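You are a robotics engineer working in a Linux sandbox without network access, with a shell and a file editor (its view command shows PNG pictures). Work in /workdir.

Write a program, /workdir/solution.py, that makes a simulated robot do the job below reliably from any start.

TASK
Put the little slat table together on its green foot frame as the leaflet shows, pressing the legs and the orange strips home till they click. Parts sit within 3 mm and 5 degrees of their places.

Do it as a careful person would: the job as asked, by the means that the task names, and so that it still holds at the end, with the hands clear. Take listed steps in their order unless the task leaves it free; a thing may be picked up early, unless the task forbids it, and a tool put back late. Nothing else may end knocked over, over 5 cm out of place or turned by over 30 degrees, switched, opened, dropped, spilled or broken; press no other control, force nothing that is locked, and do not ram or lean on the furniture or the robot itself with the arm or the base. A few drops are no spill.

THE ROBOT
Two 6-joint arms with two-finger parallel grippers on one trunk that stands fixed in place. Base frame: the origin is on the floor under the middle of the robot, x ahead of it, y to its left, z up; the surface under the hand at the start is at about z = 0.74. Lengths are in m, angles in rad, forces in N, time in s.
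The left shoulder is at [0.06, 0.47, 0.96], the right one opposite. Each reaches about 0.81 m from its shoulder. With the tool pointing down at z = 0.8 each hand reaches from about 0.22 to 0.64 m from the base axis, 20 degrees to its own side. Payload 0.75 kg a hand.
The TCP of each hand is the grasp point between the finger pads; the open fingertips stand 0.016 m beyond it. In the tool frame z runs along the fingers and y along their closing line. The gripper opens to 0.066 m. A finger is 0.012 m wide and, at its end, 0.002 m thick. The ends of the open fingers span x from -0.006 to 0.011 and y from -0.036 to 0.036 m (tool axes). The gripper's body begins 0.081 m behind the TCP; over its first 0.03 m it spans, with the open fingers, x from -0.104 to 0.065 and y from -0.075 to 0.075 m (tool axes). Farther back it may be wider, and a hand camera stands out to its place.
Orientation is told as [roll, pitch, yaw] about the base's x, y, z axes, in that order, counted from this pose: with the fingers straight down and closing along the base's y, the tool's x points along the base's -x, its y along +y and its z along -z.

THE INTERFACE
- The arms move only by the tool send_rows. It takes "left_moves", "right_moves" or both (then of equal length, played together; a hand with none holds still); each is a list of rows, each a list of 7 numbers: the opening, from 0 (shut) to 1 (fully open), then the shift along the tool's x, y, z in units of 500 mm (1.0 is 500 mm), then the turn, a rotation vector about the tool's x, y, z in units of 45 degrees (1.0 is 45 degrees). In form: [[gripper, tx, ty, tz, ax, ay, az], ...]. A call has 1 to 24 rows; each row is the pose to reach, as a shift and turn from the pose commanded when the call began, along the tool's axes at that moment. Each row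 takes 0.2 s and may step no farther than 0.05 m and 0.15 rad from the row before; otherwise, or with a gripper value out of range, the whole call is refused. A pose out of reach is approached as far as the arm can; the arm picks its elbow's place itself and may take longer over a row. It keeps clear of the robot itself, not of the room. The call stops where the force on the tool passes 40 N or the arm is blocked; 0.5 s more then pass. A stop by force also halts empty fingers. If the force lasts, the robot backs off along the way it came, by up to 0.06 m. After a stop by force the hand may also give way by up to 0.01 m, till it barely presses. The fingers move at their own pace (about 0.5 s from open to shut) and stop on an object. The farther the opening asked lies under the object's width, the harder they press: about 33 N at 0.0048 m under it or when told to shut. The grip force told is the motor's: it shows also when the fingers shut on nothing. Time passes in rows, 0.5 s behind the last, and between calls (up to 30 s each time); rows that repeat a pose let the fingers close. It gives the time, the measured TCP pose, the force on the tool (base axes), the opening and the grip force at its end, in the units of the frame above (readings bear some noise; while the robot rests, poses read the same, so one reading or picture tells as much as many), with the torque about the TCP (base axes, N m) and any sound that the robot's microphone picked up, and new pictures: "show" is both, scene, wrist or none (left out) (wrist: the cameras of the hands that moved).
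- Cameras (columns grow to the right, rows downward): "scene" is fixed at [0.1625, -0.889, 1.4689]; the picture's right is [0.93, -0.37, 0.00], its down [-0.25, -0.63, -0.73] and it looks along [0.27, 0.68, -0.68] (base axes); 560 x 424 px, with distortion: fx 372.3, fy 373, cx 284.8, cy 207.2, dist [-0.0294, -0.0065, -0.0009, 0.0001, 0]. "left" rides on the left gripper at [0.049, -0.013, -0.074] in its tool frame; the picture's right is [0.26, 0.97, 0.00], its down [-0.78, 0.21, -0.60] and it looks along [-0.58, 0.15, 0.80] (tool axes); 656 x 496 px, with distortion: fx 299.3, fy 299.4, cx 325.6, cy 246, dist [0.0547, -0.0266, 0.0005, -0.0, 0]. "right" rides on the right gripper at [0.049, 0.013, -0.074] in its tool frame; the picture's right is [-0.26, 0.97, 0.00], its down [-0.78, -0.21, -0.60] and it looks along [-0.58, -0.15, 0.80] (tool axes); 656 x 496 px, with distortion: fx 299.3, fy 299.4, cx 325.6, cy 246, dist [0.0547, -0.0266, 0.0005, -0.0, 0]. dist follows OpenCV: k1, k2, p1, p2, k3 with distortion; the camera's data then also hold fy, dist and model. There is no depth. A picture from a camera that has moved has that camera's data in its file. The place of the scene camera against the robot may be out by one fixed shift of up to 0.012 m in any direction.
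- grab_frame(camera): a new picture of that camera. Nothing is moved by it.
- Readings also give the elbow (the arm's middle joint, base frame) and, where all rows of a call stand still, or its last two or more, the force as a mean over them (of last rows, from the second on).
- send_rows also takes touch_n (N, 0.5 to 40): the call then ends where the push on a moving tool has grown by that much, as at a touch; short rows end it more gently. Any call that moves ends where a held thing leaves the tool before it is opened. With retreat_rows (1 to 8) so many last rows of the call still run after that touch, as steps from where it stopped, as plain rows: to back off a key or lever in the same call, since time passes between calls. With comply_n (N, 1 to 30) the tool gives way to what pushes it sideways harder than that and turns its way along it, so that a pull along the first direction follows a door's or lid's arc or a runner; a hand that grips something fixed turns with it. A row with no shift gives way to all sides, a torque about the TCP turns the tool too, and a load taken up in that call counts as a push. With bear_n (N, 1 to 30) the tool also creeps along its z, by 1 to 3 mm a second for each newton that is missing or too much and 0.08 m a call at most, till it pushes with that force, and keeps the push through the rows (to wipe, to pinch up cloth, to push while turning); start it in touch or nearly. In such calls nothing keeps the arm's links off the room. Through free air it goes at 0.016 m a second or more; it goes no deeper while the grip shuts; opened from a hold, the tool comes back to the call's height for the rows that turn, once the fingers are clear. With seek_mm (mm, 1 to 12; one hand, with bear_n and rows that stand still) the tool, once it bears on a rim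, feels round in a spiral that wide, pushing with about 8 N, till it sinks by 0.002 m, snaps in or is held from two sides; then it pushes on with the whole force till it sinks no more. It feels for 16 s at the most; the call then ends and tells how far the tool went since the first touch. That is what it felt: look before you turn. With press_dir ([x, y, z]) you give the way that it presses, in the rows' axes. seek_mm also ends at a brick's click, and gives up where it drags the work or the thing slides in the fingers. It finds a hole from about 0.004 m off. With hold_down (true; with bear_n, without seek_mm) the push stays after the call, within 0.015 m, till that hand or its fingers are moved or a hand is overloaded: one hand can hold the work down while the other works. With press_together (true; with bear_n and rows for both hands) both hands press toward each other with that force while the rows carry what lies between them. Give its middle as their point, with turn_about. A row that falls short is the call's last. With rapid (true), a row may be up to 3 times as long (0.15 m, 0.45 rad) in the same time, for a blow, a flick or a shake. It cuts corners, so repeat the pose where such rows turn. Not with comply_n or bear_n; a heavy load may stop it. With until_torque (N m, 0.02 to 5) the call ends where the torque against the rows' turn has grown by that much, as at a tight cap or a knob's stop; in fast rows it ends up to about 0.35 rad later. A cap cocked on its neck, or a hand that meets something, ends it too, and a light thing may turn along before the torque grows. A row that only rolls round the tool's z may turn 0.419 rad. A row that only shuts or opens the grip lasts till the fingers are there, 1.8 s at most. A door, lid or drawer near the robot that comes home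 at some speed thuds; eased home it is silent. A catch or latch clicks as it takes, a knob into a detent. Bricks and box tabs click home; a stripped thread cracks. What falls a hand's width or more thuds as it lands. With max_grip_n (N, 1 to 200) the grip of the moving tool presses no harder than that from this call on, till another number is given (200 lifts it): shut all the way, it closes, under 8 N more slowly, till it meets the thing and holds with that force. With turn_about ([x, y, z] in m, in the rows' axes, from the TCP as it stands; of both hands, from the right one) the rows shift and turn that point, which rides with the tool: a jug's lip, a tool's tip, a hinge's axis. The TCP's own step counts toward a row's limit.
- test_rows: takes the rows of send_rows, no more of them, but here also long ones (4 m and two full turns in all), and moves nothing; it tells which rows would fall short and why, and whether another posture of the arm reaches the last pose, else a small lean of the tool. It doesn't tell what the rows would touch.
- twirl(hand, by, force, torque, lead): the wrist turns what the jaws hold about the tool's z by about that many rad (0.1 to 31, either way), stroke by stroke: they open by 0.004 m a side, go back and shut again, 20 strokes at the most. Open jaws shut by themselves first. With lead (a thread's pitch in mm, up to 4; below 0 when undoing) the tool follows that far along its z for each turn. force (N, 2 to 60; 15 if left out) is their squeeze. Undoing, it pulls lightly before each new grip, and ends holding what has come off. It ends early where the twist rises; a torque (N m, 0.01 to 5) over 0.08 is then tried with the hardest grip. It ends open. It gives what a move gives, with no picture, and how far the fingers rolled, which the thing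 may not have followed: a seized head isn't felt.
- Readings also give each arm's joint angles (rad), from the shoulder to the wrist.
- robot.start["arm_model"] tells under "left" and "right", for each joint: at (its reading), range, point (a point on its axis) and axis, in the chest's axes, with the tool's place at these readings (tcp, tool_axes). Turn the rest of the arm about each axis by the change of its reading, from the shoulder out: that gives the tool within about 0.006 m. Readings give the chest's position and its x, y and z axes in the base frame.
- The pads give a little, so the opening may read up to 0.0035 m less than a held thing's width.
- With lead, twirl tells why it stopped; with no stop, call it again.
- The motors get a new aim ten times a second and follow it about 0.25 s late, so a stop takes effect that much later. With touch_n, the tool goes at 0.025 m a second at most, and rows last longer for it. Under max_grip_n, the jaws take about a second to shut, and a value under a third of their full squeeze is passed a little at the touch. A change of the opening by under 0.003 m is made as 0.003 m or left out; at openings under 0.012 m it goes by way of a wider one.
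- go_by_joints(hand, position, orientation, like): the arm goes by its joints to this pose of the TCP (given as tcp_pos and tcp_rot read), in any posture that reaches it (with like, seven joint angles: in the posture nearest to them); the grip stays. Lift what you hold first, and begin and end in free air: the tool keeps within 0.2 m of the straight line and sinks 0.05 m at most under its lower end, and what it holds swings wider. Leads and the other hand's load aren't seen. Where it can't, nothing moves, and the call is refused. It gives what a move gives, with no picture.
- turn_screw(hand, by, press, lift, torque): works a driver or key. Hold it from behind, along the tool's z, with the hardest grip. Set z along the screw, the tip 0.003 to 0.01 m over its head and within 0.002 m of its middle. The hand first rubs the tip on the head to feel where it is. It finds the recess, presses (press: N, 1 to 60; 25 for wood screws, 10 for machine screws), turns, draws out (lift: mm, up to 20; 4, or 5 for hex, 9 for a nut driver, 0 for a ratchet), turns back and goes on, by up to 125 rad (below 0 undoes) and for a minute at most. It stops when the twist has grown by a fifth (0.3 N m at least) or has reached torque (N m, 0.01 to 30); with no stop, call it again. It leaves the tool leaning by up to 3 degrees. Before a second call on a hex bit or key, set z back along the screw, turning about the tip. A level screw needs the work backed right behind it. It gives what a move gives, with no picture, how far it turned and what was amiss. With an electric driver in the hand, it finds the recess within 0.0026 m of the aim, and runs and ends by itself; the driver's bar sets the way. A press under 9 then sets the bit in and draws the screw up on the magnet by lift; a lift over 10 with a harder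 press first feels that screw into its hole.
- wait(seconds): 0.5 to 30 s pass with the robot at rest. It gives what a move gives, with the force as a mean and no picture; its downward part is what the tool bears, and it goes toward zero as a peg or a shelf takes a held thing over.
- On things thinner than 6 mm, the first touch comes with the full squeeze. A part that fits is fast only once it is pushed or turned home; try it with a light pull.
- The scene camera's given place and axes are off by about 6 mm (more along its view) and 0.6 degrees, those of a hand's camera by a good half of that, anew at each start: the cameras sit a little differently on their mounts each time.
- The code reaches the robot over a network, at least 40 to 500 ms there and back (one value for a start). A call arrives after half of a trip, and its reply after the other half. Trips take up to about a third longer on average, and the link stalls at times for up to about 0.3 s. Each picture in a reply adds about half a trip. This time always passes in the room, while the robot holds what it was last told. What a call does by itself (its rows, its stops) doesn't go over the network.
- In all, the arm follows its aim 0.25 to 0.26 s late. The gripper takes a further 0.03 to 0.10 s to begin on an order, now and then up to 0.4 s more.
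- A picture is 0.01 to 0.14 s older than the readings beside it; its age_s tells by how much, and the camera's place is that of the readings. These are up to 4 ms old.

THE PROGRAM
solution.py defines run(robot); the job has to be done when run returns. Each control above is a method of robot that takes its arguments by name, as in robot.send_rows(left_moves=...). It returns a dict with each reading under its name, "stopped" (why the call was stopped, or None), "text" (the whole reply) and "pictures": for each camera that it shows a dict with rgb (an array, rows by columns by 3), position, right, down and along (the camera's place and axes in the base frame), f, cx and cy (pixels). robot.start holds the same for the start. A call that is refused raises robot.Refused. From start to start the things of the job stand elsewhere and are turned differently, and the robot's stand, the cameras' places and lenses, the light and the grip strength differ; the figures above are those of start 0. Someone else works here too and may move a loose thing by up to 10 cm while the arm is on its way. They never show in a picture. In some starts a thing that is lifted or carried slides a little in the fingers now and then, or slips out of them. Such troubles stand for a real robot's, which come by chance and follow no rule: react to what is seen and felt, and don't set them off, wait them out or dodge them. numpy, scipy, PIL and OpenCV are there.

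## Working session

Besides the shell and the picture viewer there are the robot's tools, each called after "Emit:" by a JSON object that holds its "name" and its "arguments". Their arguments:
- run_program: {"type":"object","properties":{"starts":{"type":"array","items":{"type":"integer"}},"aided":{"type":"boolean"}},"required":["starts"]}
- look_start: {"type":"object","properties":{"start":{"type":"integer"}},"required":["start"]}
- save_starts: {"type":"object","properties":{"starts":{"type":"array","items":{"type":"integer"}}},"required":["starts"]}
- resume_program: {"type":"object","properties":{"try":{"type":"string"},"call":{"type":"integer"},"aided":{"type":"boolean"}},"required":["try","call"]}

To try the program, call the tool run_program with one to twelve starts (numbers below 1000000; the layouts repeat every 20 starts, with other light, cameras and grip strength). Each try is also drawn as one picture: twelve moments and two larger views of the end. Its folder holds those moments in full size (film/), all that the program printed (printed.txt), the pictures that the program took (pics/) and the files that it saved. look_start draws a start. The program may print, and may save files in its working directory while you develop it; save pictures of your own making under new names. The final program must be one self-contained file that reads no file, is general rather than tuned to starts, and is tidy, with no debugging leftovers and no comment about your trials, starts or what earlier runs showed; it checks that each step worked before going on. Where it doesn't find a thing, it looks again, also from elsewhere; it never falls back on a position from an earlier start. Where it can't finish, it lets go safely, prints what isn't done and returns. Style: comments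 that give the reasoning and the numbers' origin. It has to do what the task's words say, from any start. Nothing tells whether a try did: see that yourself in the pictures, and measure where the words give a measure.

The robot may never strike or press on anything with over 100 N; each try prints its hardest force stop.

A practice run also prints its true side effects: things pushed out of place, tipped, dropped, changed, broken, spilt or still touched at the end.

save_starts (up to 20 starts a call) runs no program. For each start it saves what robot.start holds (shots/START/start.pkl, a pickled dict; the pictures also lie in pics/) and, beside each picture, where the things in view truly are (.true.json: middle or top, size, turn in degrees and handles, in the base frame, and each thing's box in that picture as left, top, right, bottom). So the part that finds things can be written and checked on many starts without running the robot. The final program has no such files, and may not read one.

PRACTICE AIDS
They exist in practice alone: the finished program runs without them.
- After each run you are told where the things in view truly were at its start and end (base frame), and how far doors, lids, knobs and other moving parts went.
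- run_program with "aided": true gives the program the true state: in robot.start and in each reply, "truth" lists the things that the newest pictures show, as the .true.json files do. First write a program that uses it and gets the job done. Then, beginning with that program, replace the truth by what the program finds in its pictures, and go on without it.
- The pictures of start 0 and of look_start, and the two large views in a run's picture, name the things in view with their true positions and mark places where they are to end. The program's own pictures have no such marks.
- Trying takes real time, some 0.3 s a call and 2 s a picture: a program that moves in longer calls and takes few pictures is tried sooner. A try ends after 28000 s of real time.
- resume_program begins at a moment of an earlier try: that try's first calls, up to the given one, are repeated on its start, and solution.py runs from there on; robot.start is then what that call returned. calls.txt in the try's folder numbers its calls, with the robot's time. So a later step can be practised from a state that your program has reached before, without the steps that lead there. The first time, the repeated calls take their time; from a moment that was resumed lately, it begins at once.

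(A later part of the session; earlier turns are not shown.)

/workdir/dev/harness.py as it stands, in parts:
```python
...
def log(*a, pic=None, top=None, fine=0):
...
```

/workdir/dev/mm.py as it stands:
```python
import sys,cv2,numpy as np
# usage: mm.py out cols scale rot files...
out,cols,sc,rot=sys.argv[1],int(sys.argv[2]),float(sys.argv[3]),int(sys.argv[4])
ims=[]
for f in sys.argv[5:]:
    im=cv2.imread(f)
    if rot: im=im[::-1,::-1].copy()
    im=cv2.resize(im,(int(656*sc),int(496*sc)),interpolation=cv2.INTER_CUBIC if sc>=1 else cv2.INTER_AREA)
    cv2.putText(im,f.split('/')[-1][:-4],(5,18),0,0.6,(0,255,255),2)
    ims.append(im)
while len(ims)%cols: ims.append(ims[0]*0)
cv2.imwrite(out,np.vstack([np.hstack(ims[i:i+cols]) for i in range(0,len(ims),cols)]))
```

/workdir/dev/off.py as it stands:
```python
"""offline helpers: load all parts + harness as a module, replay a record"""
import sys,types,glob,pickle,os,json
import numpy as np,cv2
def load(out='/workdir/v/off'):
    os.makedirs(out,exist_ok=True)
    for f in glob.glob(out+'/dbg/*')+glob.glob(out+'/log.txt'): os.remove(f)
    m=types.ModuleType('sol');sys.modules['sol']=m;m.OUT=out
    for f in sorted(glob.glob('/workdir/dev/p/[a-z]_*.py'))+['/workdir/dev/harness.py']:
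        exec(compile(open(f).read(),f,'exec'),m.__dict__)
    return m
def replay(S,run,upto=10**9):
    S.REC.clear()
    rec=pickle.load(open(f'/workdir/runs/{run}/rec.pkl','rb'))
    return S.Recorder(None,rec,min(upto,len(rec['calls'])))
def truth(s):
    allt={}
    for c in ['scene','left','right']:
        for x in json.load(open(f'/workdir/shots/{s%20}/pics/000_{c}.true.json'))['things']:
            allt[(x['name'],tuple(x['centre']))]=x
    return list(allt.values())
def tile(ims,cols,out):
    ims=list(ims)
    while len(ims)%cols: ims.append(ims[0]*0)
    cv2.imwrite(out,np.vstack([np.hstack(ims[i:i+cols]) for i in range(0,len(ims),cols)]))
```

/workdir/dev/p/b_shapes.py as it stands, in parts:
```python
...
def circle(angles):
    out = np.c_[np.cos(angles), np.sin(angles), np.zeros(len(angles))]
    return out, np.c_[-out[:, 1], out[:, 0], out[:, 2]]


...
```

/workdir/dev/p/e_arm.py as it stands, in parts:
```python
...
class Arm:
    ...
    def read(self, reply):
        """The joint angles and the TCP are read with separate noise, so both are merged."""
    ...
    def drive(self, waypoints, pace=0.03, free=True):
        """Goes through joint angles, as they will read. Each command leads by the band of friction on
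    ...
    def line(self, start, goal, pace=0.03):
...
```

```bash
cd /workdir; echo 204; sed -n '/^#42[0-9] HOLD/,/^#455 again/p' runs/019_start204/log.txt | grep -v nudge | cut -c1-160 | tail -32; echo 213; sed -n '/^#5[0-9] /,/^#9[0-9] /p' runs/019_start213/log.txt | grep -v nudge | cut -c1-160 | head -30; grep -n -B3 -A1 SOUND runs/019_start213/log.txt | grep -E "SOUND|push" | cut -c1-100 | head -40; grep -h SOUND runs/019_*/log.txt | cut -d' ' -f2- | sort | uniq -c
```

```text
204
213
#50 gripped 21.6 [-1.0 -0.6 -0.6 -0.7 0.4 7.1] 
#54 in hand foot frame 126 [82.8 39.5] [-0.0 -0.3 -0.3 3.5 -11.3 -4.4] [004]
#57 laid [0.8 0.7 0.5 2.3 -0.4 -0.3] 
#59 CHECKPOINT 
#59 HOLD leg 0.8 right [-0.9 -261.8] 
#62 look leg 78 [76.9 84.6 89.7] [1.4 0.6 1.2 -0.5 1.1 -0.0] [005]
#67 look leg 79 [53.8 14.3 96.6] [-0.4 -0.9 0.2 -3.0 0.6 -0.0] [006]
#67 TROUBLE the leg is not where it was 
#71 top [007]
#71 search leg holder 0.71 [535.0 -366.0] 90 1 
#71 again leg holder [533.0 -365.0 741.6 -1.8 -1.4 1559.1] [008]
#71 HOLD leg 0.8 right [-0.9 -261.8] 
#73 look leg 78 [76.9 84.6 86.2] [-0.8 -0.4 0.3 0.6 -0.2 0.0] [009]
#78 look leg 79 [53.8 21.4 94.8] [0.5 0.1 -0.6 -0.5 0.6 -0.0] [010]
#79 gripped 14.6 [1.2 0.3 0.6 -1.5 3.4 -0.7] 
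#82 in hand leg 60 [54.5 46.2 92.9] [1.0 -0.1 0.6 0.5 3.3 0.0] [011]
#82 table 71 [66.7 77.5 56.2] [-1.5 0.3 -0.4 1.4 1.4 8.2] [012]
#85 in hand leg 60 [54.5 61.5 95.2] [0.1 -0.0 -0.0 0.7 3.0 -0.0] [013]
#85 table 59 [66.7 79.4 50.0] [-0.1 0.0 0.0 -0.2 -0.1 0.2] [014]
#89 hover [0.7 0.4 -3.8 1.5 -4.3 0.2] 
75-#108 push 12 [0.0 -1.6 -0.5] [1.6 2.8 14.7] 
76:#109 SOUND ['heard: snap'] 
77-#109 push 18 [-0.1 -2.5 -2.2] [3.8 5.8 20.2] 
105-#142 push 5 [0.0 0.0 -0.1] [0.4 0.9 6.0] 
106-#143 push 9 [0.0 0.0 -0.2] [0.8 0.0 11.6] 
107-#144 push 13 [-0.1 -0.2 -0.4] [1.5 3.7 17.3] 
108:#145 SOUND ['heard: snap'] 
109-#145 push 17 [0.2 -0.4 -1.3] [2.0 4.2 18.8] 
139-#178 push 5 [0.3 0.2 -0.1] [0.4 0.1 7.0] 
140-#179 push 9 [-0.2 -0.3 -0.2] [-1.2 -0.9 11.0] 
141-#180 push 13 [-0.4 -0.5 -0.4] [2.5 2.4 16.2] 
142:#181 SOUND ['heard: snap'] 
143-#181 push 17 [0.0 -0.6 -1.3] [2.4 2.8 17.2] 
165-#205 push 5 [0.2 0.1 -0.2] [-1.1 -0.8 7.2] 
166:#206 SOUND ['heard: snap'] 
167-#206 push 9 [0.1 -0.1 -1.3] [1.0 -1.0 12.2] 
426-#479 push 5 [0.0 -0.3 -0.8] [0.2 0.3 7.3] 
427:#480 SOUND ['heard: snap'] 
428-#480 push 10 [0.3 -0.6 -2.0] [2.3 4.1 13.3] 
429:#481 SOUND ['heard: pop'] 
430:#482 SOUND ['heard: snap'] 
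459-#516 push 5 [0.1 0.1 -0.3] [1.4 0.9 7.3] 
460-#517 push 10 [-0.2 -0.2 -0.4] [0.9 0.5 13.1] 
461:#518 SOUND ['heard: snap'] 
462-#518 push 14 [0.2 -0.3 -1.5] [1.4 1.1 15.5] 
      2 SOUND ['heard: pop'] 
     38 SOUND ['heard: snap'] 
```

```bash
cd /workdir; grep -n "" runs/019_start204/log.txt | sed -n '/#4[0-9][0-9] /p' | grep -v nudge | cut -d: -f2- | cut -c1-150 | sed -n '/^#44[0-9]/,/^#45[0-9] again/p;/SOUND/p' | head -30; grep -B7 -A4 "pop" runs/019_start204/log.txt | cut -c1-150;  grep -B6 -A4 "pop" runs/019_start213/log.txt | cut -c1-150; python - <<'E'
import pickle,numpy as np
np.set_printoptions(precision=1,suppress=True,linewidth=200)
rec=pickle.load(open('runs/019_start213/rec.pkl','rb'))
for i in range(477,484):
    n,k,r=rec['calls'][i];print(i+1,n,np.array(k.get('right_moves',[[0]*7]))[-1]*[1,500,500,500,785,785,785],len(k.get('right_moves',[])),np.array(r['right_tcp_pos'])*1000,r['right_ft_force'],r.get('heard'))
E
```

```text
#441 table 729 [54.5 45.9] [0.4 0.6 0.5 6.7 -0.2 4.1] [118]
#441 sits pale slat 149 [96.2 81.0] [-0.6 0.4 -0.7 -0.6 -0.1 -0.8] [119]
#441 CHECKPOINT 
#441 HOLD strip 0.6 right [-55.2 87.3] 
#444 look strip 170 [98.7 90.9] [-0.8 0.9 1.6 -1.3 1.4 -0.9] [120]
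#449 STOPPED stopped in row 1 (right hand): the force on the tool passed its limit at 42 N (the readings are from after the stop); the commanded pose 
#449 TROUBLE the right arm stopped: stopped in row 1 (right hand): the force on the tool passed its limit at 42 N (the readings are from after the sto
#455 top [121]
#455 search strip 0.55 [364.0 -444.0] 170 1 
#455 again strip [361.2 -443.0 743.3 -0.3 -3.8 2974.9] [122]
#483 SOUND ['heard: snap'] 
#484 SOUND ['heard: pop'] 
#485 SOUND ['heard: snap'] 
#474 table 177 [62.7 58.3] [0.0 -0.3 -0.1 -0.5 0.3 -0.1] [130]
#474 holes [-0.0 0.3 -3.1 -0.0 0.1 -4.9] 
#478 table 372 [59.8 55.9 72.2] [-0.0 0.7 -0.8 4.3 -2.1 -1.5] [131]
#478 sits strip 170 [97.4 90.9] [-0.2 0.6 3.5 -0.2 0.5 1.6] [132]
#482 push 5 [0.2 0.0 -0.5] [3.1 3.3 9.6] 
#483 SOUND ['heard: snap'] 
#483 push 10 [0.5 -0.6 -1.1] [2.1 2.9 11.6] 
#484 SOUND ['heard: pop'] 
#485 SOUND ['heard: snap'] 
#485 CHECKPOINT 
#485 HOLD strip 1.2 right [-56.6 0.0] 
#488 look strip 180 [86.2 62.5] [1.0 -0.2 1.6 -0.4 -1.5 1.8] [133]
#471 holes [0.0 0.6 -2.6 0.0 0.8 -4.2] 
#475 table 450 [78.8 60.0] [0.8 0.6 -0.1 1.3 -3.5 6.1] [129]
#475 sits strip 180 [95.4 90.6] [-0.4 0.1 3.5 -0.4 0.1 1.1] [130]
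#479 push 5 [0.0 -0.3 -0.8] [0.2 0.3 7.3] 
#480 SOUND ['heard: snap'] 
#480 push 10 [0.3 -0.6 -2.0] [2.3 4.1 13.3] 
#481 SOUND ['heard: pop'] 
#482 SOUND ['heard: snap'] 
#482 CHECKPOINT 
#482 HOLD strip 1.7 right [-59.5 -174.5] 
#485 look strip 177 [97.4 69.0] [-0.1 1.1 0.9 -1.5 0.9 -3.7] [131]
478 send_rows [ 0.   0.6 -1.  10.3  2.3 -0.7 -3.1] 3 [295.3  41.5 894.5] [0.9, 1.2, 2.2] None
479 send_rows [ 0.   2.3  2.6  6.1 -3.4 15.5  1.5] 1 [295.3  41.1 893.8] [0.2, 0.3, 7.3] None
480 send_rows [ 0.   4.5  0.3  9.6  0.4 23.8 -1. ] 1 [295.6  40.9 892.6] [2.3, 4.1, 13.3] snap
481 send_rows [  0.   -9.1  -1.3 -22.    1.  -55.5   2.1] 1 [295.2  41.  892.6] [-0.4, -1.2, 0.2] pop
482 send_rows [  0.   -4.8  -1.3 -38.1  -1.4 -14.    4.4] 2 [294.8  40.8 917.8] [0.5, -0.4, -2.9] snap
483 send_rows [   0.5  423.8 -207.5  -59.7  431.2  -19.9 2790.3] 24 [ 301.  -428.   952.1] [4.4, 2.1, 1.5] None
484 send_rows [  0.5  15.7 -19.3 141.7  34.6  -5.   86.7] 7 [ 286.6 -439.8  814.1] [0.9, -0.1, 2.1] None
```

```bash
cd /workdir; sed -n '/^#441 HOLD/,/^#449 STOP/p' runs/019_start204/log.txt | cut -c1-170; grep -E "search strip|spot" runs/019_start204/log.txt; python - <<'E'
import pickle,numpy as np
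np.set_printoptions(precision=1,suppress=True,linewidth=200)
rec=pickle.load(open('runs/019_start204/rec.pkl','rb'))
for i in range(441,456):
    n,k,r=rec['calls'][i];T=r.get('truth') or []
    T=T if isinstance(T,list) else T.get('things',[])
    print(i+1,n,len(k.get('right_moves',[])),np.array(r['right_tcp_pos'])*1000,r['right_ft_force'],[(x['centre'],x['yaw']) for x in T if 'strip' in x['name']] if n=='grab_frame' else '')
E
python dev/mm.py v/a.png 3 0.6 0 runs/019_start204/dbg/12[023].jpg
```

```text
#441 HOLD strip 0.6 right [-55.2 87.3] 
#444 look strip 170 [98.7 90.9] [-0.8 0.9 1.6 -1.3 1.4 -0.9] [120]
#447   nudge [1 1 0] step [-2.8 22.3 0.0 2.8 -26.3 -1.0] err [1.9 -22.0 -0.4 -2.5 26.1 1.4] miss [-1.0 -0.2 8.0 -2.7 -4.4 2.6] 
#448   nudge [0 1 0] step [0.0 22.2 0.0 -0.9 -25.5 2.9] err [-0.0 -22.3 -0.1 0.8 24.8 -1.8] miss [-0.8 -0.3 8.1 -2.5 -3.5 1.6] 
#449 STOPPED stopped in row 1 (right hand): the force on the tool passed its limit at 42 N (the readings are from after the stop); the commanded pose is now the measured 
#35 search strip 0.98 [478.0 -354.0] 154 6 
#35 search strip 0.94 [451.0 -447.0] 172 5 
#35 spot 30 0.3 [500.0 -505.0] 
#455 search strip 0.55 [364.0 -444.0] 170 1 
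442 send_rows 0 [ 296.3 -454.2 1023.1] [0.5, -0.2, 0.0] 
443 send_rows 13 [ 397.6 -441.4  811.1] [1.0, -0.6, 1.1] Traceback (most recent call last):
  File "<stdin>", line 7, in <module>
KeyError: 'right_tcp_pos'
```

View /workdir/v/a.png

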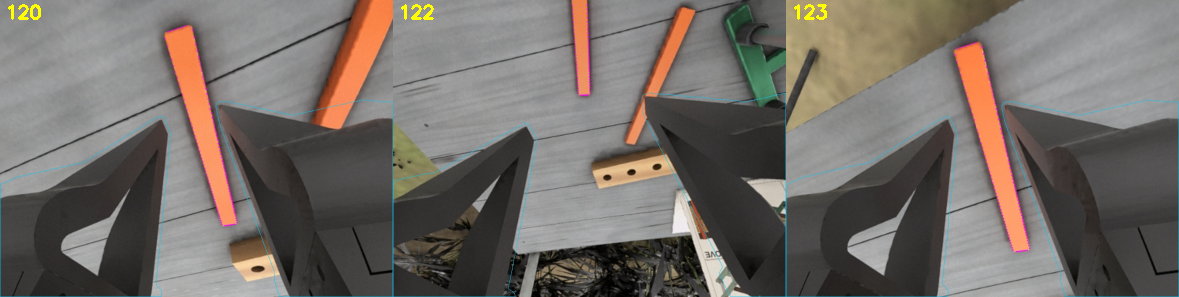

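```bash
cd /workdir; for r in 118 200; do grep -v nudge runs/019_start$r/log.txt | grep -B4 "STOPPED" | cut -c1-140; done; grep -v nudge runs/019_start200/log.txt | grep -B3 "not where" | cut -c1-140; cat > dev/stats.py <<'E'
import sys,re,glob,numpy as np,collections
np.set_printoptions(precision=1,suppress=True,linewidth=200)
D=collections.defaultdict(list)
def arr(l): return [np.array(x.split(),float) for x in re.findall(r'\[([-\d\. ]+)\]',l) if '.' in x]
for f in sum([glob.glob(f'/workdir/runs/{p}/log.txt') for p in sys.argv[1:]],[]):
    kind='';run=f.split('/')[-2][9:]
    for l in open(f):
        w=l.split()
        if len(w)<2: continue
        tag=(run,w[0],w[-1])
        if w[1]=='HOLD': kind=w[2] if w[2] not in('pale','dark') else w[2]
        A=arr(l)
        if w[1] in('look','in','table','sits'):
            D[(w[1]+' share',kind)].append((A[0].mean(),tag));D[(w[1]+' minshare',kind)].append((A[0].min(),tag))
        if w[1]=='in': D[('in x',kind)].append((-abs(A[1][0]),tag));D[('in pitch',kind)].append((-abs(A[1][4]),tag))
        if w[1]=='holes': D[('holes z',kind)].append((-max(A[0][2],A[0][5]),tag));D[('holes xy',kind)].append((-np.abs(A[0][[0,1,3,4]]).max(),tag))
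        if w[1]=='sits' and kind!='strip': D[('sits off',kind)].append((-np.abs(A[1]).max(),tag))
        if w[1]=='hover': D[('hover xy',kind)].append((-np.abs(A[0][:2]).max(),tag))
        if w[1]=='table': D[('table xy',kind)].append((-np.abs(A[1][:2]).max(),tag))
        if w[1]=='gripped': D[('grip z',kind)].append((-abs(A[0][2]),tag))
for k in sorted(D):
    v=sorted(D[k]);x=np.array([a for a,_ in v]);print('%-14s %-6s n%3d'%(*k,len(x)),np.abs(np.percentile(x,[50,10,0])),' '.join(v[0][1]))
E
python dev/stats.py '019_*'
```

```text
#361 HOLD pale slat 0.8 left [-66.0 -87.3] 
#363 look pale slat 160 [98.5 92.9] [-0.2 0.4 1.1 0.2 2.0 2.1] [080]
#367 look pale slat 164 [94.9 83.9] [0.2 -0.1 0.1 0.1 -1.5 0.3] [081]
#368 gripped 28.8 [0.6 -0.5 -0.2 -0.9 -0.2 0.1] 
#369 STOPPED stopped in row 5 (left hand): the held thing left the tool; the commanded pose is now the measured one 
--
#375 HOLD pale slat 0.8 left [-66.0 -87.3] 
#377 look pale slat 172 [97.8 92.3] [2.1 0.2 1.2 0.4 0.7 0.6] [084]
#386 look pale slat 170 [97.1 89.2] [0.3 -0.2 -0.5 0.1 0.1 0.3] [085]
#387 gripped 28.8 [-0.1 0.5 0.6 1.4 -2.8 0.6] 
#388 STOPPED stopped in row 4 (left hand): the held thing left the tool; the commanded pose is now the measured one 
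#432 HOLD pale slat 0.2 left [-66.0 -87.3] 
#434 look pale slat 164 [98.5 93.5] [0.5 -0.0 0.5 0.1 1.7 1.0] [122]
#446 look pale slat 161 [97.1 79.3] [-0.3 -0.0 -0.5 -0.1 -2.2 -0.2] [123]
#451 gripped 28.8 [1.8 -1.1 0.7 4.9 7.6 -9.7] 
#453 STOPPED stopped in row 4 (left hand): the held thing left the tool; the commanded pose is now the measured one 
#424 laid [-2.3 0.2 -9.7 1.2 -0.5 1.0] 
#426 HOLD pale slat 0.2 left [-66.0 -87.3] 
#428 look pale slat 164 [43.1 19.4] [-1.0 -0.2 -0.2 -0.0 0.6 0.5] [119]
#428 TROUBLE the pale slat is not where it was 
grip z         dark   n 12 [0.2 0.5 0.7] 210 #270 -5.1]
grip z         foot   n  6 [0.2 0.9 1.1] 118 #63 -0.3]
grip z         leg    n 24 [0.6 1.2 1.6] 200 #137 -0.0]
grip z         pale   n 28 [0.3 0.8 1.2] 118 #433 -1.3]
grip z         rail   n 14 [0.6 1.1 1.6] 101 #256 -0.1]
grip z         strip  n 14 [0.5 0.9 0.9] 101 #455 -2.7]
holes xy       dark   n 12 [1.  1.3 1.3] 118 #330 -6.9]
holes xy       leg    n 29 [0.8 2.7 3.5] 210 #181 2.6]
holes xy       pale   n 24 [0.7 1.  1.7] 118 #497 -5.3]
holes xy       rail   n 12 [0.6 1.2 1.5] 118 #297 -6.8]
holes xy       strip  n 15 [0.9 1.2 1.3] 101 #513 -2.6]
holes z        dark   n 12 [7.3 6.4 3.1] 213 #315 -3.1]
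holes z        leg    n 29 [7.  1.1 2.6] 210 #181 2.6]
holes z        pale   n 24 [6.2 4.8 4.1] 210 #353 -4.6]
holes z        rail   n 12 [6.9 6.  5.4] 101 #268 -7.1]
holes z        strip  n 15 [2.3 0.8 0.7] 204 #517 -5.7]
hover xy       dark   n 12 [0.4 1.  1.7] 101 #300 -0.0]
hover xy       leg    n 26 [0.5 0.8 1.4] 204 #91 -0.4]
hover xy       pale   n 24 [0.5 0.9 1.4] 204 #376 3.8]
hover xy       rail   n 12 [0.5 0.7 0.7] 101 #263 2.9]
hover xy       strip  n 13 [0.3 0.6 0.7] 118 #559 0.5]
in minshare    dark   n 36 [75.7 55.2 50. ] 101 #327 [076]
in minshare    foot   n  6 [36.5 33.3 32.5] 118 #66 [007]
in minshare    leg    n 79 [58.3 37.  23.1] 101 #114 [018]
in minshare    pale   n 73 [82.  67.1 57.4] 118 #491 [122]
in minshare    rail   n 38 [75.5 67.9 61. ] 200 #257 [060]
in minshare    strip  n 42 [65.6 37.8  0. ] 118 #50 [004]
in pitch       dark   n 36 [ 1.9 18.4 79.8] 118 #312 [062]
in pitch       foot   n  6 [12.6 15.2 16.1] 101 #71 [007]
in pitch       leg    n 79 [ 3.9 18.3 33.9] 210 #184 [039]
in pitch       pale   n 73 [ 0.8  5.  11.8] 200 #469 [128]
in pitch       rail   n 38 [ 0.6  4.1 78.6] 118 #253 [042]
in pitch       strip  n 42 [ 1.8  9.8 15.5] 200 #501 [138]
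in share       dark   n 36 [78.9 67.8 62.1] 210 #296 [077]
in share       foot   n  6 [56.1 53.  51.9] 101 #71 [007]
in share       leg    n 79 [72.3 61.8 53.6] 210 #96 [015]
in share       pale   n 73 [87.5 76.8 70.8] 118 #491 [122]
in share       rail   n 38 [80.3 70.7 62.9] 200 #257 [060]
in share       strip  n 42 [76.9 55.3 31.4] 118 #50 [004]
in x           dark   n 36 [0.1 0.3 1.1] 204 #310 [072]
in x           foot   n  6 [0.5 1.5 1.6] 118 #66 [007]
in x           leg    n 79 [0.1 0.4 1. ] 213 #82 [011]
in x           pale   n 73 [0.  0.3 1.1] 101 #402 [102]
in x           rail   n 38 [0.  0.2 0.6] 200 #253 [058]
in x           strip  n 42 [0.  0.3 0.5] 200 #545 [148]
look minshare  dark   n 24 [61.1 58.6 58. ] 204 #270 [061]
look minshare  foot   n 12 [47.  40.2 37.9] 101 #67 [006]
look minshare  leg    n 50 [69.2 27.9 14.3] 213 #67 [006]
look minshare  pale   n 57 [92.1 79.7 19.4] 200 #428 [119]
look minshare  rail   n 28 [89.  70.7 57.6] 213 #246 [052]
look minshare  strip  n 29 [84.4 65.  62.5] 101 #454 [121]
look share     dark   n 24 [74.  67.7 67.2] 213 #292 [072]
look share     foot   n 12 [64.1 60.1 59.9] 210 #38 [002]
look share     leg    n 50 [79.9 60.5 54.9] 213 #67 [006]
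look share     pale   n 57 [93.5 87.8 31.2] 200 #428 [119]
look share     rail   n 28 [90.4 79.8 65.7] 213 #246 [052]
look share     strip  n 29 [90.8 80.  73.6] 204 #494 [134]
sits minshare  dark   n 12 [70.  53.6 44. ] 200 #302 [075]
sits minshare  pale   n 24 [76.  55.9 42.3] 200 #402 [115]
sits minshare  rail   n 12 [71.5 66.7 64.8] 200 #241 [055]
sits minshare  strip  n 12 [73.8 59.4 51.7] 213 #512 [140]
sits off       dark   n 12 [0.9 1.  1.3] 204 #300 [069]
sits off       pale   n 24 [0.9 1.2 1.8] 210 #402 [124]
sits off       rail   n 12 [1.3 2.1 2.7] 118 #301 [059]
sits share     dark   n 12 [79.1 66.9 63.4] 200 #302 [075]
sits share     pale   n 24 [85.  72.8 67.4] 200 #402 [115]
sits share     rail   n 12 [78.6 75.8 72.2] 200 #271 [065]
sits share     strip  n 12 [81.6 71.9 70. ] 213 #512 [140]
table minshare dark   n 48 [64.7 18.   0. ] 101 #292 [065]
table minshare leg    n 79 [50.  30.  17.4] 204 #141 [027]
table minshare pale   n 96 [54.5 31.6  0. ] 101 #353 [085]
table minshare rail   n 48 [49.2 20.6  0. ] 210 #219 [050]
table minshare strip  n 52 [57.2 42.3 35.3] 204 #504 [138]
table share    dark   n 48 [76.  58.5 47.4] 213 #315 [078]
table share    leg    n 79 [64.9 53.9 47.3] 213 #195 [036]
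table share    pale   n 96 [64.7 51.6 37.9] 213 #360 [096]
table share    rail   n 48 [68.4 54.7 48. ] 213 #253 [056]
table share    strip  n 52 [64.8 49.7 37.5] 204 #504 [138]
table xy       dark   n 48 [0.5 1.  2.3] 204 #316 [075]
table xy       leg    n 79 [0.3 1.2 2.2] 204 #177 [035]
table xy       pale   n 96 [0.4 0.9 1.8] 101 #402 [103]
table xy       rail   n 48 [0.5 1.3 2.6] 200 #229 [049]
table xy       strip  n 52 [0.5 1.1 3. ] 210 #414 [128]
```

```bash
cd /workdir; grep -v nudge runs/019_start200/log.txt | sed -n '/^#402 CHECK/,/^#426/p' | cut -c1-140; grep -v nudge runs/019_start210/log.txt | sed -n '/^#16[0-9] gripped/,/^#19[0-9] holes/p' | cut -c1-140;  for r in 101 118 200 204 210 213; do echo $r $(grep " holes" runs/019_start$r/log.txt | awk '{gsub(/[][]/,""); printf "%s/%s ", $5,$8}'); done; python - <<'E'
import sys;sys.path.insert(0,'dev')
from off import *
print([x for x in truth(0) if 'rest' in x['name']])
import pickle
for r in (101,118,200,204,210,213):
    rec=pickle.load(open(f'runs/019_start{r}/rec.pkl','rb'));last=None;out=[]
    for i,(n,k,rp) in enumerate(rec['calls']):
        T=rp.get('truth') or [];T=T if isinstance(T,list) else T.get('things',[])
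        for x in T:
            if x['name']=='foot frame' and n=='grab_frame':
                p=np.array([x['centre'][0]*1000,x['centre'][1]*1000,x['yaw']])
                if last is not None and np.abs(p-last).max()>1.5: out.append(f'#{i+1}:{(p-last).round().astype(int)}')
                if last is None or np.abs(p-last).max()>1.5: last=p
    print(r,' '.join(out))
E
python dev/mm.py v/a.png 3 0.6 0 runs/019_start200/dbg/11[6-9].jpg runs/019_start200/dbg/12[0-1].jpg
```

```text
#402 CHECKPOINT 
#402 HOLD pale slat inf 
#402 spot 2267 1.9 [500.0 230.0] 
#402 HOLD pale slat 1.7 left [-49.8 174.5] 
#404 look pale slat 158 [98.5 85.7] [-0.1 -0.6 0.9 0.2 1.6 -1.4] [116]
#410 look pale slat 141 [96.1 77.8] [0.0 -0.3 -0.2 -0.4 -0.6 -0.8] [117]
#411 gripped 28.8 [1.0 -0.1 0.4 -1.1 3.3 1.3] 
#414 in hand pale slat 126 [96.4 77.8] [0.1 0.0 -0.1 -0.6 -5.8 -0.8] [118]
#424 laid [-2.3 0.2 -9.7 1.2 -0.5 1.0] 
#426 HOLD pale slat 0.2 left [-66.0 -87.3] 
#168 gripped 14.4 [-0.5 -1.1 1.2 4.3 3.0 4.3] 
#172 in hand leg 57 [60.0 66.7 90.2] [-0.7 -0.1 0.1 -8.9 8.7 0.0] [033]
#172 table 265 [75.0 65.6 73.6] [-0.8 0.3 -0.5 3.4 3.6 -2.4] [034]
#174 in hand leg 57 [60.0 50.0 80.5] [-0.0 -0.0 0.0 -0.0 -0.9 -0.0] [035]
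#174 table 236 [74.7 55.2 77.8] [-0.3 0.1 0.2 1.3 -0.6 -0.1] [036]
#176 hover [0.5 0.2 -2.5 -0.7 -1.3 0.9] 
#180 engaged [-5.2 0.1 -2.5 0.1 11.0 1.3] [-3.9 -6.5 10.6] 
#181 in hand leg 58 [50.0 50.0 85.7] [0.0 -0.0 0.4 5.5 30.4 -0.1] [037]
#181 table 242 [81.4 55.1 63.6] [-0.0 0.2 0.5 1.4 -0.4 0.3] [038]
#181 holes [3.5 0.2 2.6 3.5 0.2 2.6] 
#183 engaged [-5.5 -0.1 -2.5 0.4 14.2 -8.3] [-4.6 -5.9 9.4] 
#184 in hand leg 58 [54.5 58.3 82.9] [-0.6 -0.0 0.3 -0.3 33.9 0.0] [039]
#184 table 254 [73.6 62.8 66.1] [-0.1 -0.2 0.2 2.0 2.2 0.4] [040]
#184 holes [3.5 0.1 2.5 3.5 0.1 2.5] 
#186 in hand leg 58 [63.6 25.0 87.8] [0.3 0.0 -0.4 1.0 15.1 -0.0] [041]
#186 table 252 [78.5 60.4 63.0] [-0.1 -0.2 0.3 2.4 3.8 1.0] [042]
#194 hover [0.9 -0.1 -3.2 3.1 -25.5 4.4] 
#198 engaged [-0.1 0.2 6.1 4.9 -8.1 4.5] [-1.0 -2.6 -0.2] 
#199 in hand leg 58 [54.5 66.7 87.8] [-0.2 0.0 0.1 -3.0 4.5 0.0] [043]
#199 table 222 [74.7 55.3 81.8] [0.2 0.3 -0.2 -0.1 -2.1 -2.6] [044]
#199 holes [-0.9 -0.3 -5.6 -0.9 -0.3 -5.6] 
101 -7.6/-7.6 -6.8/-6.8 -9.5/-9.5 -8.3/-8.3 -11.2/-11.9 -5.4/-7.1 -7.2/-8.3 -6.4/-9.5 -8.6/-9.7 -6.3/-6.4 -5.1/-8.3 -5.9/-8.8 -3.1/-2.9 -2.2/-2.6
118 -9.5/-9.5 -7.1/-7.1 -7.6/-7.6 -8.6/-8.6 -8.4/-9.9 -6.0/-6.8 -6.7/-6.9 -8.2/-10.8 -6.0/-5.8 -6.2/-7.4 -5.9/-4.7 -5.1/-5.3 -4.0/-4.9 -3.1/-5.1
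200 -6.5/-6.5 -7.0/-7.0 1.1/1.1 1.3/1.3 -6.9/-6.9 -6.3/-6.3 -6.4/-6.6 -7.6/-8.6 -8.1/-10.6 -7.4/-11.4 -6.8/-6.8 -5.4/-9.1 -7.5/-9.1 -7.7/-9.1 -1.6/-4.5 -2.7/-2.2
204 -9.2/-9.2 -7.3/-7.3 -6.9/-6.9 -8.1/-8.1 -6.4/-8.1 -6.3/-8.2 -9.6/-12.1 -10.9/-11.4 -5.0/-7.0 -6.4/-5.0 -6.2/-6.5 -7.5/-11.2 -3.1/-4.9 -0.7/-5.7 -3.6/-2.3
210 -3.4/-3.4 -10.6/-10.6 0.1/0.1 -6.7/-6.7 2.6/2.6 2.5/2.5 -5.6/-5.6 -7.4/-8.4 -8.5/-10.6 -8.2/-7.2 -7.2/-10.1 -5.8/-7.9 -4.1/-4.6 -4.5/-8.2 -6.7/-8.6 -0.8/-1.8 -0.9/-1.9 -3.3/-4.6 -2.0/-5.1
213 -8.5/-8.5 -7.2/-7.2 -6.2/-6.2 -7.9/-7.9 -6.3/-7.3 -8.2/-9.5 -8.2/-11.2 -4.3/-3.1 -7.6/-9.6 -9.2/-12.4 -9.4/-8.4 -7.3/-8.9 -2.6/-4.2 -2.4/-3.9
[{'name': 'slat rest', 'centre': [0.514, 0.253, 0.746], 'size': [0.29, 0.136, 0.012], 'yaw': -92.0, 'tilt': 0, 'foot_top_z': [0.74, 0.752]}]
101 #71:[ -9 -85  41] #79:[ 2 -2  0]
118 #66:[-43   7  28] #74:[-2  3  0] #162:[-2 -2  0]
200 #65:[-137   -4  107] #74:[ 1  2 -1] #220:[-2 -3 -1]
204 #65:[-30 -36  32] #72:[-1  2  0]
210 #49:[-33  -4  70] #58:[ 3 -2  0] #88:[-2 -3 -1]
213 #54:[-13  15 123] #62:[0 3 0]
```

View /workdir/v/a.png

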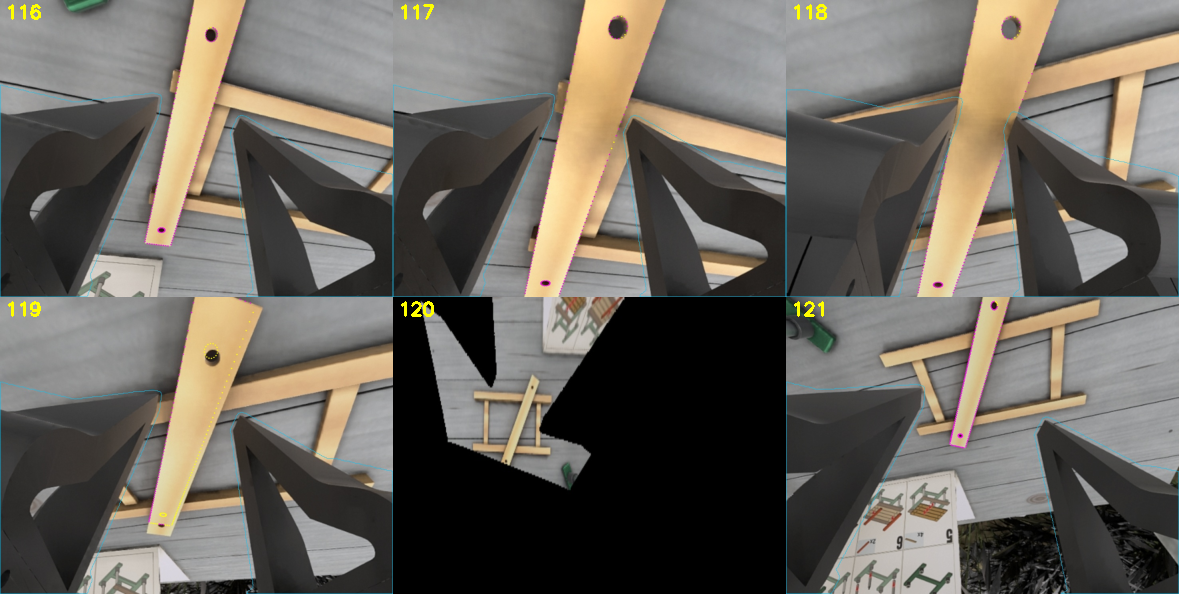

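```bash
cd /workdir; sed -n '/^#16[0-9] look/,/^#180 engaged/p' runs/019_start210/log.txt | cut -c1-165; cat > dev/t_leg.py <<'E'
import sys,re;sys.path.insert(0,'/workdir/dev')
from off import *
np.set_printoptions(precision=1,suppress=True,linewidth=200)
S=load()
for run in sys.argv[1:]:
    rec=pickle.load(open(f'/workdir/runs/{run}/rec.pkl','rb'));out=[]
    L=open(f'/workdir/runs/{run}/log.txt').read().split('\n');kind=''
    for i,l in enumerate(L):
        w=l.split()
        if len(w)>2 and w[1]=='HOLD': kind=w[2]
        if kind=='leg' and len(w)>2 and w[1]=='hover':
            nud=[x for x in L[i+1:i+5]]
            m=[np.array(re.findall(r'miss \[([^\]]*)\]',x)[0].split(),float)[:3] for x in nud]
            h=[x for x in L[i:i+10] if ' holes' in x][0]
            print(run[9:],w[0],np.array(re.findall(r'\[([^\]]*)\]',l)[0].split(),float)[:3],*m[:3],h.split('holes')[1][:16])
E
python dev/t_leg.py 019_start200 019_start210 019_start204
```

```text
#162 look leg 76 [76.9 69.2 94.6] [0.6 0.2 -0.8 0.4 1.0 -0.0] [032]
#163   nudge [0 0 1] step [0.0 0.0 4.9 -0.6 -4.0 4.0] err [-0.3 0.3 -5.0 -2.6 4.3 3.8] miss [-0.1 0.6 1.1 -1.7 2.1 -2.5] 
#164   nudge [0 0 0] step [0.0 0.0 0.0 3.4 1.5 -4.5] err [0.4 -0.1 0.0 3.2 7.1 -2.4] miss [-1.8 -0.8 1.2 4.2 -6.2 1.0] 
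#165   nudge [0 0 0] step [0.0 0.0 0.0 -4.3 -7.2 3.5] err [0.1 -0.1 0.2 3.9 -4.0 -3.7] miss [0.4 -0.6 1.2 3.2 4.9 1.5] 
#166   nudge [0 0 0] step [0.0 0.0 0.0 -4.1 4.0 3.9] err [-0.2 0.0 1.7 -9.3 -1.7 9.4] miss [-0.8 1.6 0.8 -7.4 0.3 -4.2] 
#167   nudge [0 0 0] step [0.0 0.0 0.0 9.8 -0.5 -9.9] err [0.1 -1.2 1.9 -1.8 -3.0 2.1] miss [-0.5 0.3 0.9 -1.1 3.4 -0.9] 
#168 gripped 14.4 [-0.5 -1.1 1.2 4.3 3.0 4.3] 
#172 in hand leg 57 [60.0 66.7 90.2] [-0.7 -0.1 0.1 -8.9 8.7 0.0] [033]
#172 table 265 [75.0 65.6 73.6] [-0.8 0.3 -0.5 3.4 3.6 -2.4] [034]
#174 in hand leg 57 [60.0 50.0 80.5] [-0.0 -0.0 0.0 -0.0 -0.9 -0.0] [035]
#174 table 236 [74.7 55.2 77.8] [-0.3 0.1 0.2 1.3 -0.6 -0.1] [036]
#175   nudge [0 1 0] step [0.0 5.3 0.0 0.0 -2.9 2.9] err [0.3 3.7 1.4 -0.9 3.3 -1.4] miss [2.1 0.0 2.6 0.0 -8.3 -3.1] 
#176   nudge [0 1 0] step [0.0 -4.4 0.0 0.1 -4.8 2.7] err [-0.4 1.0 -0.5 0.0 1.7 0.9] miss [0.5 0.2 0.5 -0.7 -1.3 0.9] 
#176 hover [0.5 0.2 -2.5 -0.7 -1.3 0.9] 
#177   nudge [0 1 0] step [0.0 5.0 0.0 1.0 -5.5 -2.5] err [0.5 -3.5 -0.6 1.2 -5.8 -3.3] miss [-2.4 -0.5 -2.3 -1.5 9.1 -4.2] 
#178   nudge [0 1 0] step [0.0 8.9 0.0 -2.5 2.6 4.9] err [-0.4 -8.8 -0.0 2.9 -2.6 -6.2] miss [-2.4 -0.4 -5.0 -1.6 9.1 -4.9] 
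#179   nudge [0 1 0] step [0.0 14.0 0.0 -1.8 -1.1 4.6] err [0.0 -10.8 -5.7 -0.3 1.4 -4.9] miss [-3.9 0.1 -7.6 0.4 11.3 -6.2] 
#180   nudge [0 1 0] step [0.0 18.6 0.0 0.2 0.9 4.9] err [0.4 -14.6 -8.2 -1.7 3.5 3.8] miss [-5.2 0.1 -10.5 0.1 11.0 1.3] 
#180 engaged [-5.2 0.1 -2.5 0.1 11.0 1.3] [-3.9 -6.5 10.6] 
200 #87 [0.2 -0.2 -3.4] [-2.6 0.7 -1.7] [0.4 -0.4 0.4] [-1.4 -0.1 -1.4]  [-0.2 -0.7 -6.5
200 #116 [-0.6 0.1 -3.1] [-0.9 -1.5 -0.3] [-1.5 -0.2 -2.0] [-1.7 0.2 -1.5]  [0.3 -0.3 -7.0 
200 #145 [0.4 0.0 -2.1] [-2.9 0.6 -1.0] [-2.5 0.5 -3.5] [-2.5 0.5 -6.1]  [2.6 -0.5 1.1 2
200 #163 [-0.7 0.1 -2.0] [0.8 -0.0 0.1] [1.3 -0.2 0.7] [1.3 -0.1 0.5]  [-0.4 0.1 -6.9 
200 #194 [-0.1 -0.1 -3.8] [-0.3 0.7 -0.6] [-1.0 -0.6 -1.1] [-0.7 0.0 -0.3]  [0.1 -0.5 -6.3 
210 #74 [0.2 -0.3 -2.1] [-1.0 -0.9 -1.8] [0.3 0.8 -1.4] [0.1 0.2 -3.8]  [1.6 0.1 -3.4 1
210 #106 [-0.1 0.5 -3.9] [-2.3 -0.4 -1.4] [0.2 -0.4 2.4] [0.4 -0.3 0.8]  [-0.4 -0.1 -10.
210 #140 [-0.1 -0.1 -3.7] [-0.4 0.3 -2.2] [-0.7 -0.0 -2.7] [-1.2 -0.1 -5.4]  [1.0 -0.3 0.1 1
210 #176 [0.5 0.2 -2.5] [-2.4 -0.5 -2.3] [-2.4 -0.4 -5.0] [-3.9 0.1 -7.6]  [3.5 0.2 2.6 3.
210 #194 [0.9 -0.1 -3.2] [-1.6 0.2 0.3] [0.4 -0.1 0.2] [-1.3 -0.7 0.7]  [-0.9 -0.3 -5.6
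204 #91 [-0.9 -1.4 -4.4] [-0.3 0.2 -0.4] [1.4 -0.3 2.2] [-0.4 -0.3 -0.3]  [-0.2 -0.5 -9.2
204 #118 [0.6 -0.2 -4.0] [-3.7 -0.1 -3.7] [-1.4 -0.2 -2.0] [-0.9 -0.2 -3.5]  [1.0 -0.1 -7.3 
204 #145 [0.2 -0.3 -3.2] [-2.6 -0.1 -1.7] [-0.9 -0.3 -1.4] [-0.1 0.6 -0.4]  [0.3 -0.1 -6.9 
204 #183 [0.2 0.4 -2.8] [-1.5 0.3 -1.6] [-2.4 0.1 -2.4] [-0.8 -0.7 -1.1]  [-0.5 0.2 -8.1 
```

```bash
cd /workdir; python dev/mm.py v/a.png 2 1.0 0 runs/019_start210/dbg/03[2567].jpg
```

```text
(no output)
```

View /workdir/v/a.png

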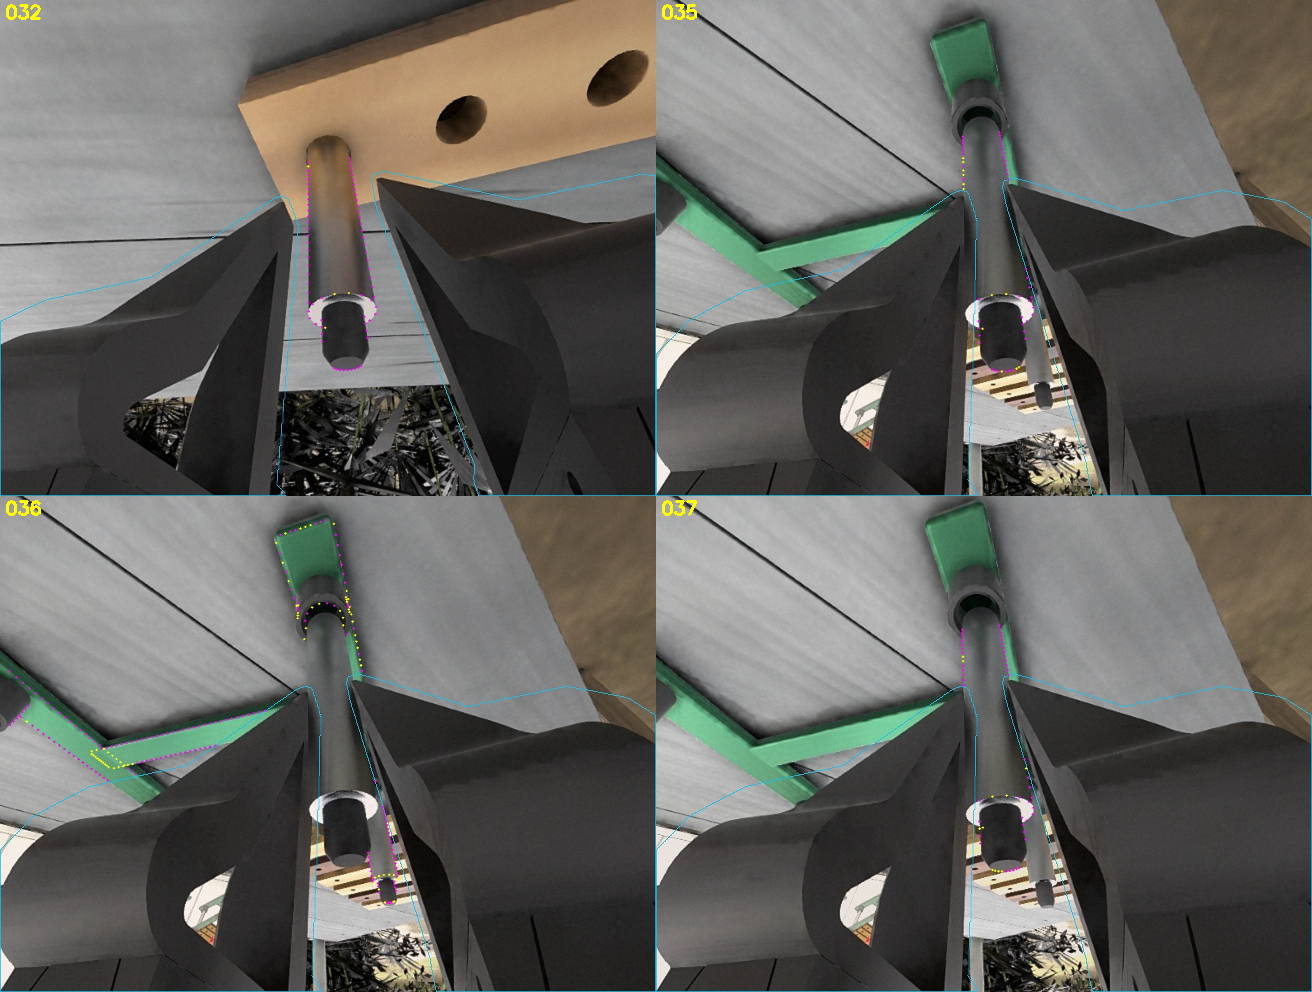

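```bash
cd /workdir; cat > dev/t_joint.py <<'E'
import sys,glob,pickle,numpy as np,cv2
np.set_printoptions(precision=2,suppress=True,linewidth=200)
R=[]
for d in sorted(sum([glob.glob(f'/workdir/runs/{p}') for p in sys.argv[1:]],[])):
    L=[]
    with open(d+'/drive.pkl','rb') as f:
        while True:
            try: L.append(pickle.load(f))
            except EOFError: break
    for a,b in zip(L,L[1:]):
        if a[1]==b[1] and b[2]==1:
            dq=(b[3]-a[3])*1000;dc=dq-(b[4]-a[4])
            if np.abs(a[4]).max()<45 and np.abs(b[4]).max()<45 and np.abs(dc).max()<60: R.append((d[-3:]+a[1][0],dq,dc,a[4],b[4],b[3]))
pickle.dump(R,open('/tmp/J.pkl','wb'));print(len(R))
im=np.full((800,1500,3),255,np.uint8)
cols=[(255,0,0),(0,160,0),(0,0,255),(200,0,200),(0,160,200),(0,0,0)]
keys=sorted({r[0][:3] for r in R})
for j in range(6):
    ox,oy=250+500*(j%3),200+400*(j//3);s=9
    cv2.line(im,(ox-240,oy),(ox+240,oy),(180,)*3);cv2.line(im,(ox,oy-190),(ox,oy+190),(180,)*3)
    for t in(-20,-10,10,20): cv2.line(im,(ox+t*s,oy-190),(ox+t*s,oy+190),(230,)*3);cv2.line(im,(ox-240,oy+t*s),(ox+240,oy+t*s),(230,)*3)
    cv2.putText(im,f'q{j}',(ox-240,oy-170),0,.7,(0,0,0),2)
    for k in {r[0] for r in R}:
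        rr=[r for r in R if r[0]==k];m=np.median([r[4][j] for r in rr])
        for r in rr:
            x=r[2][j]-(r[3][j]-m);y=r[1][j]   # pull (command less reading, before the move) against the move
            if abs(x)<26 and abs(y)<21: cv2.circle(im,(int(ox+x*s),int(oy-y*s)),2,cols[keys.index(k[:3])%6],-1)
cv2.imwrite('/workdir/v/a.png',im)
E
python dev/t_joint.py '019_*'
```

```text
1198
```

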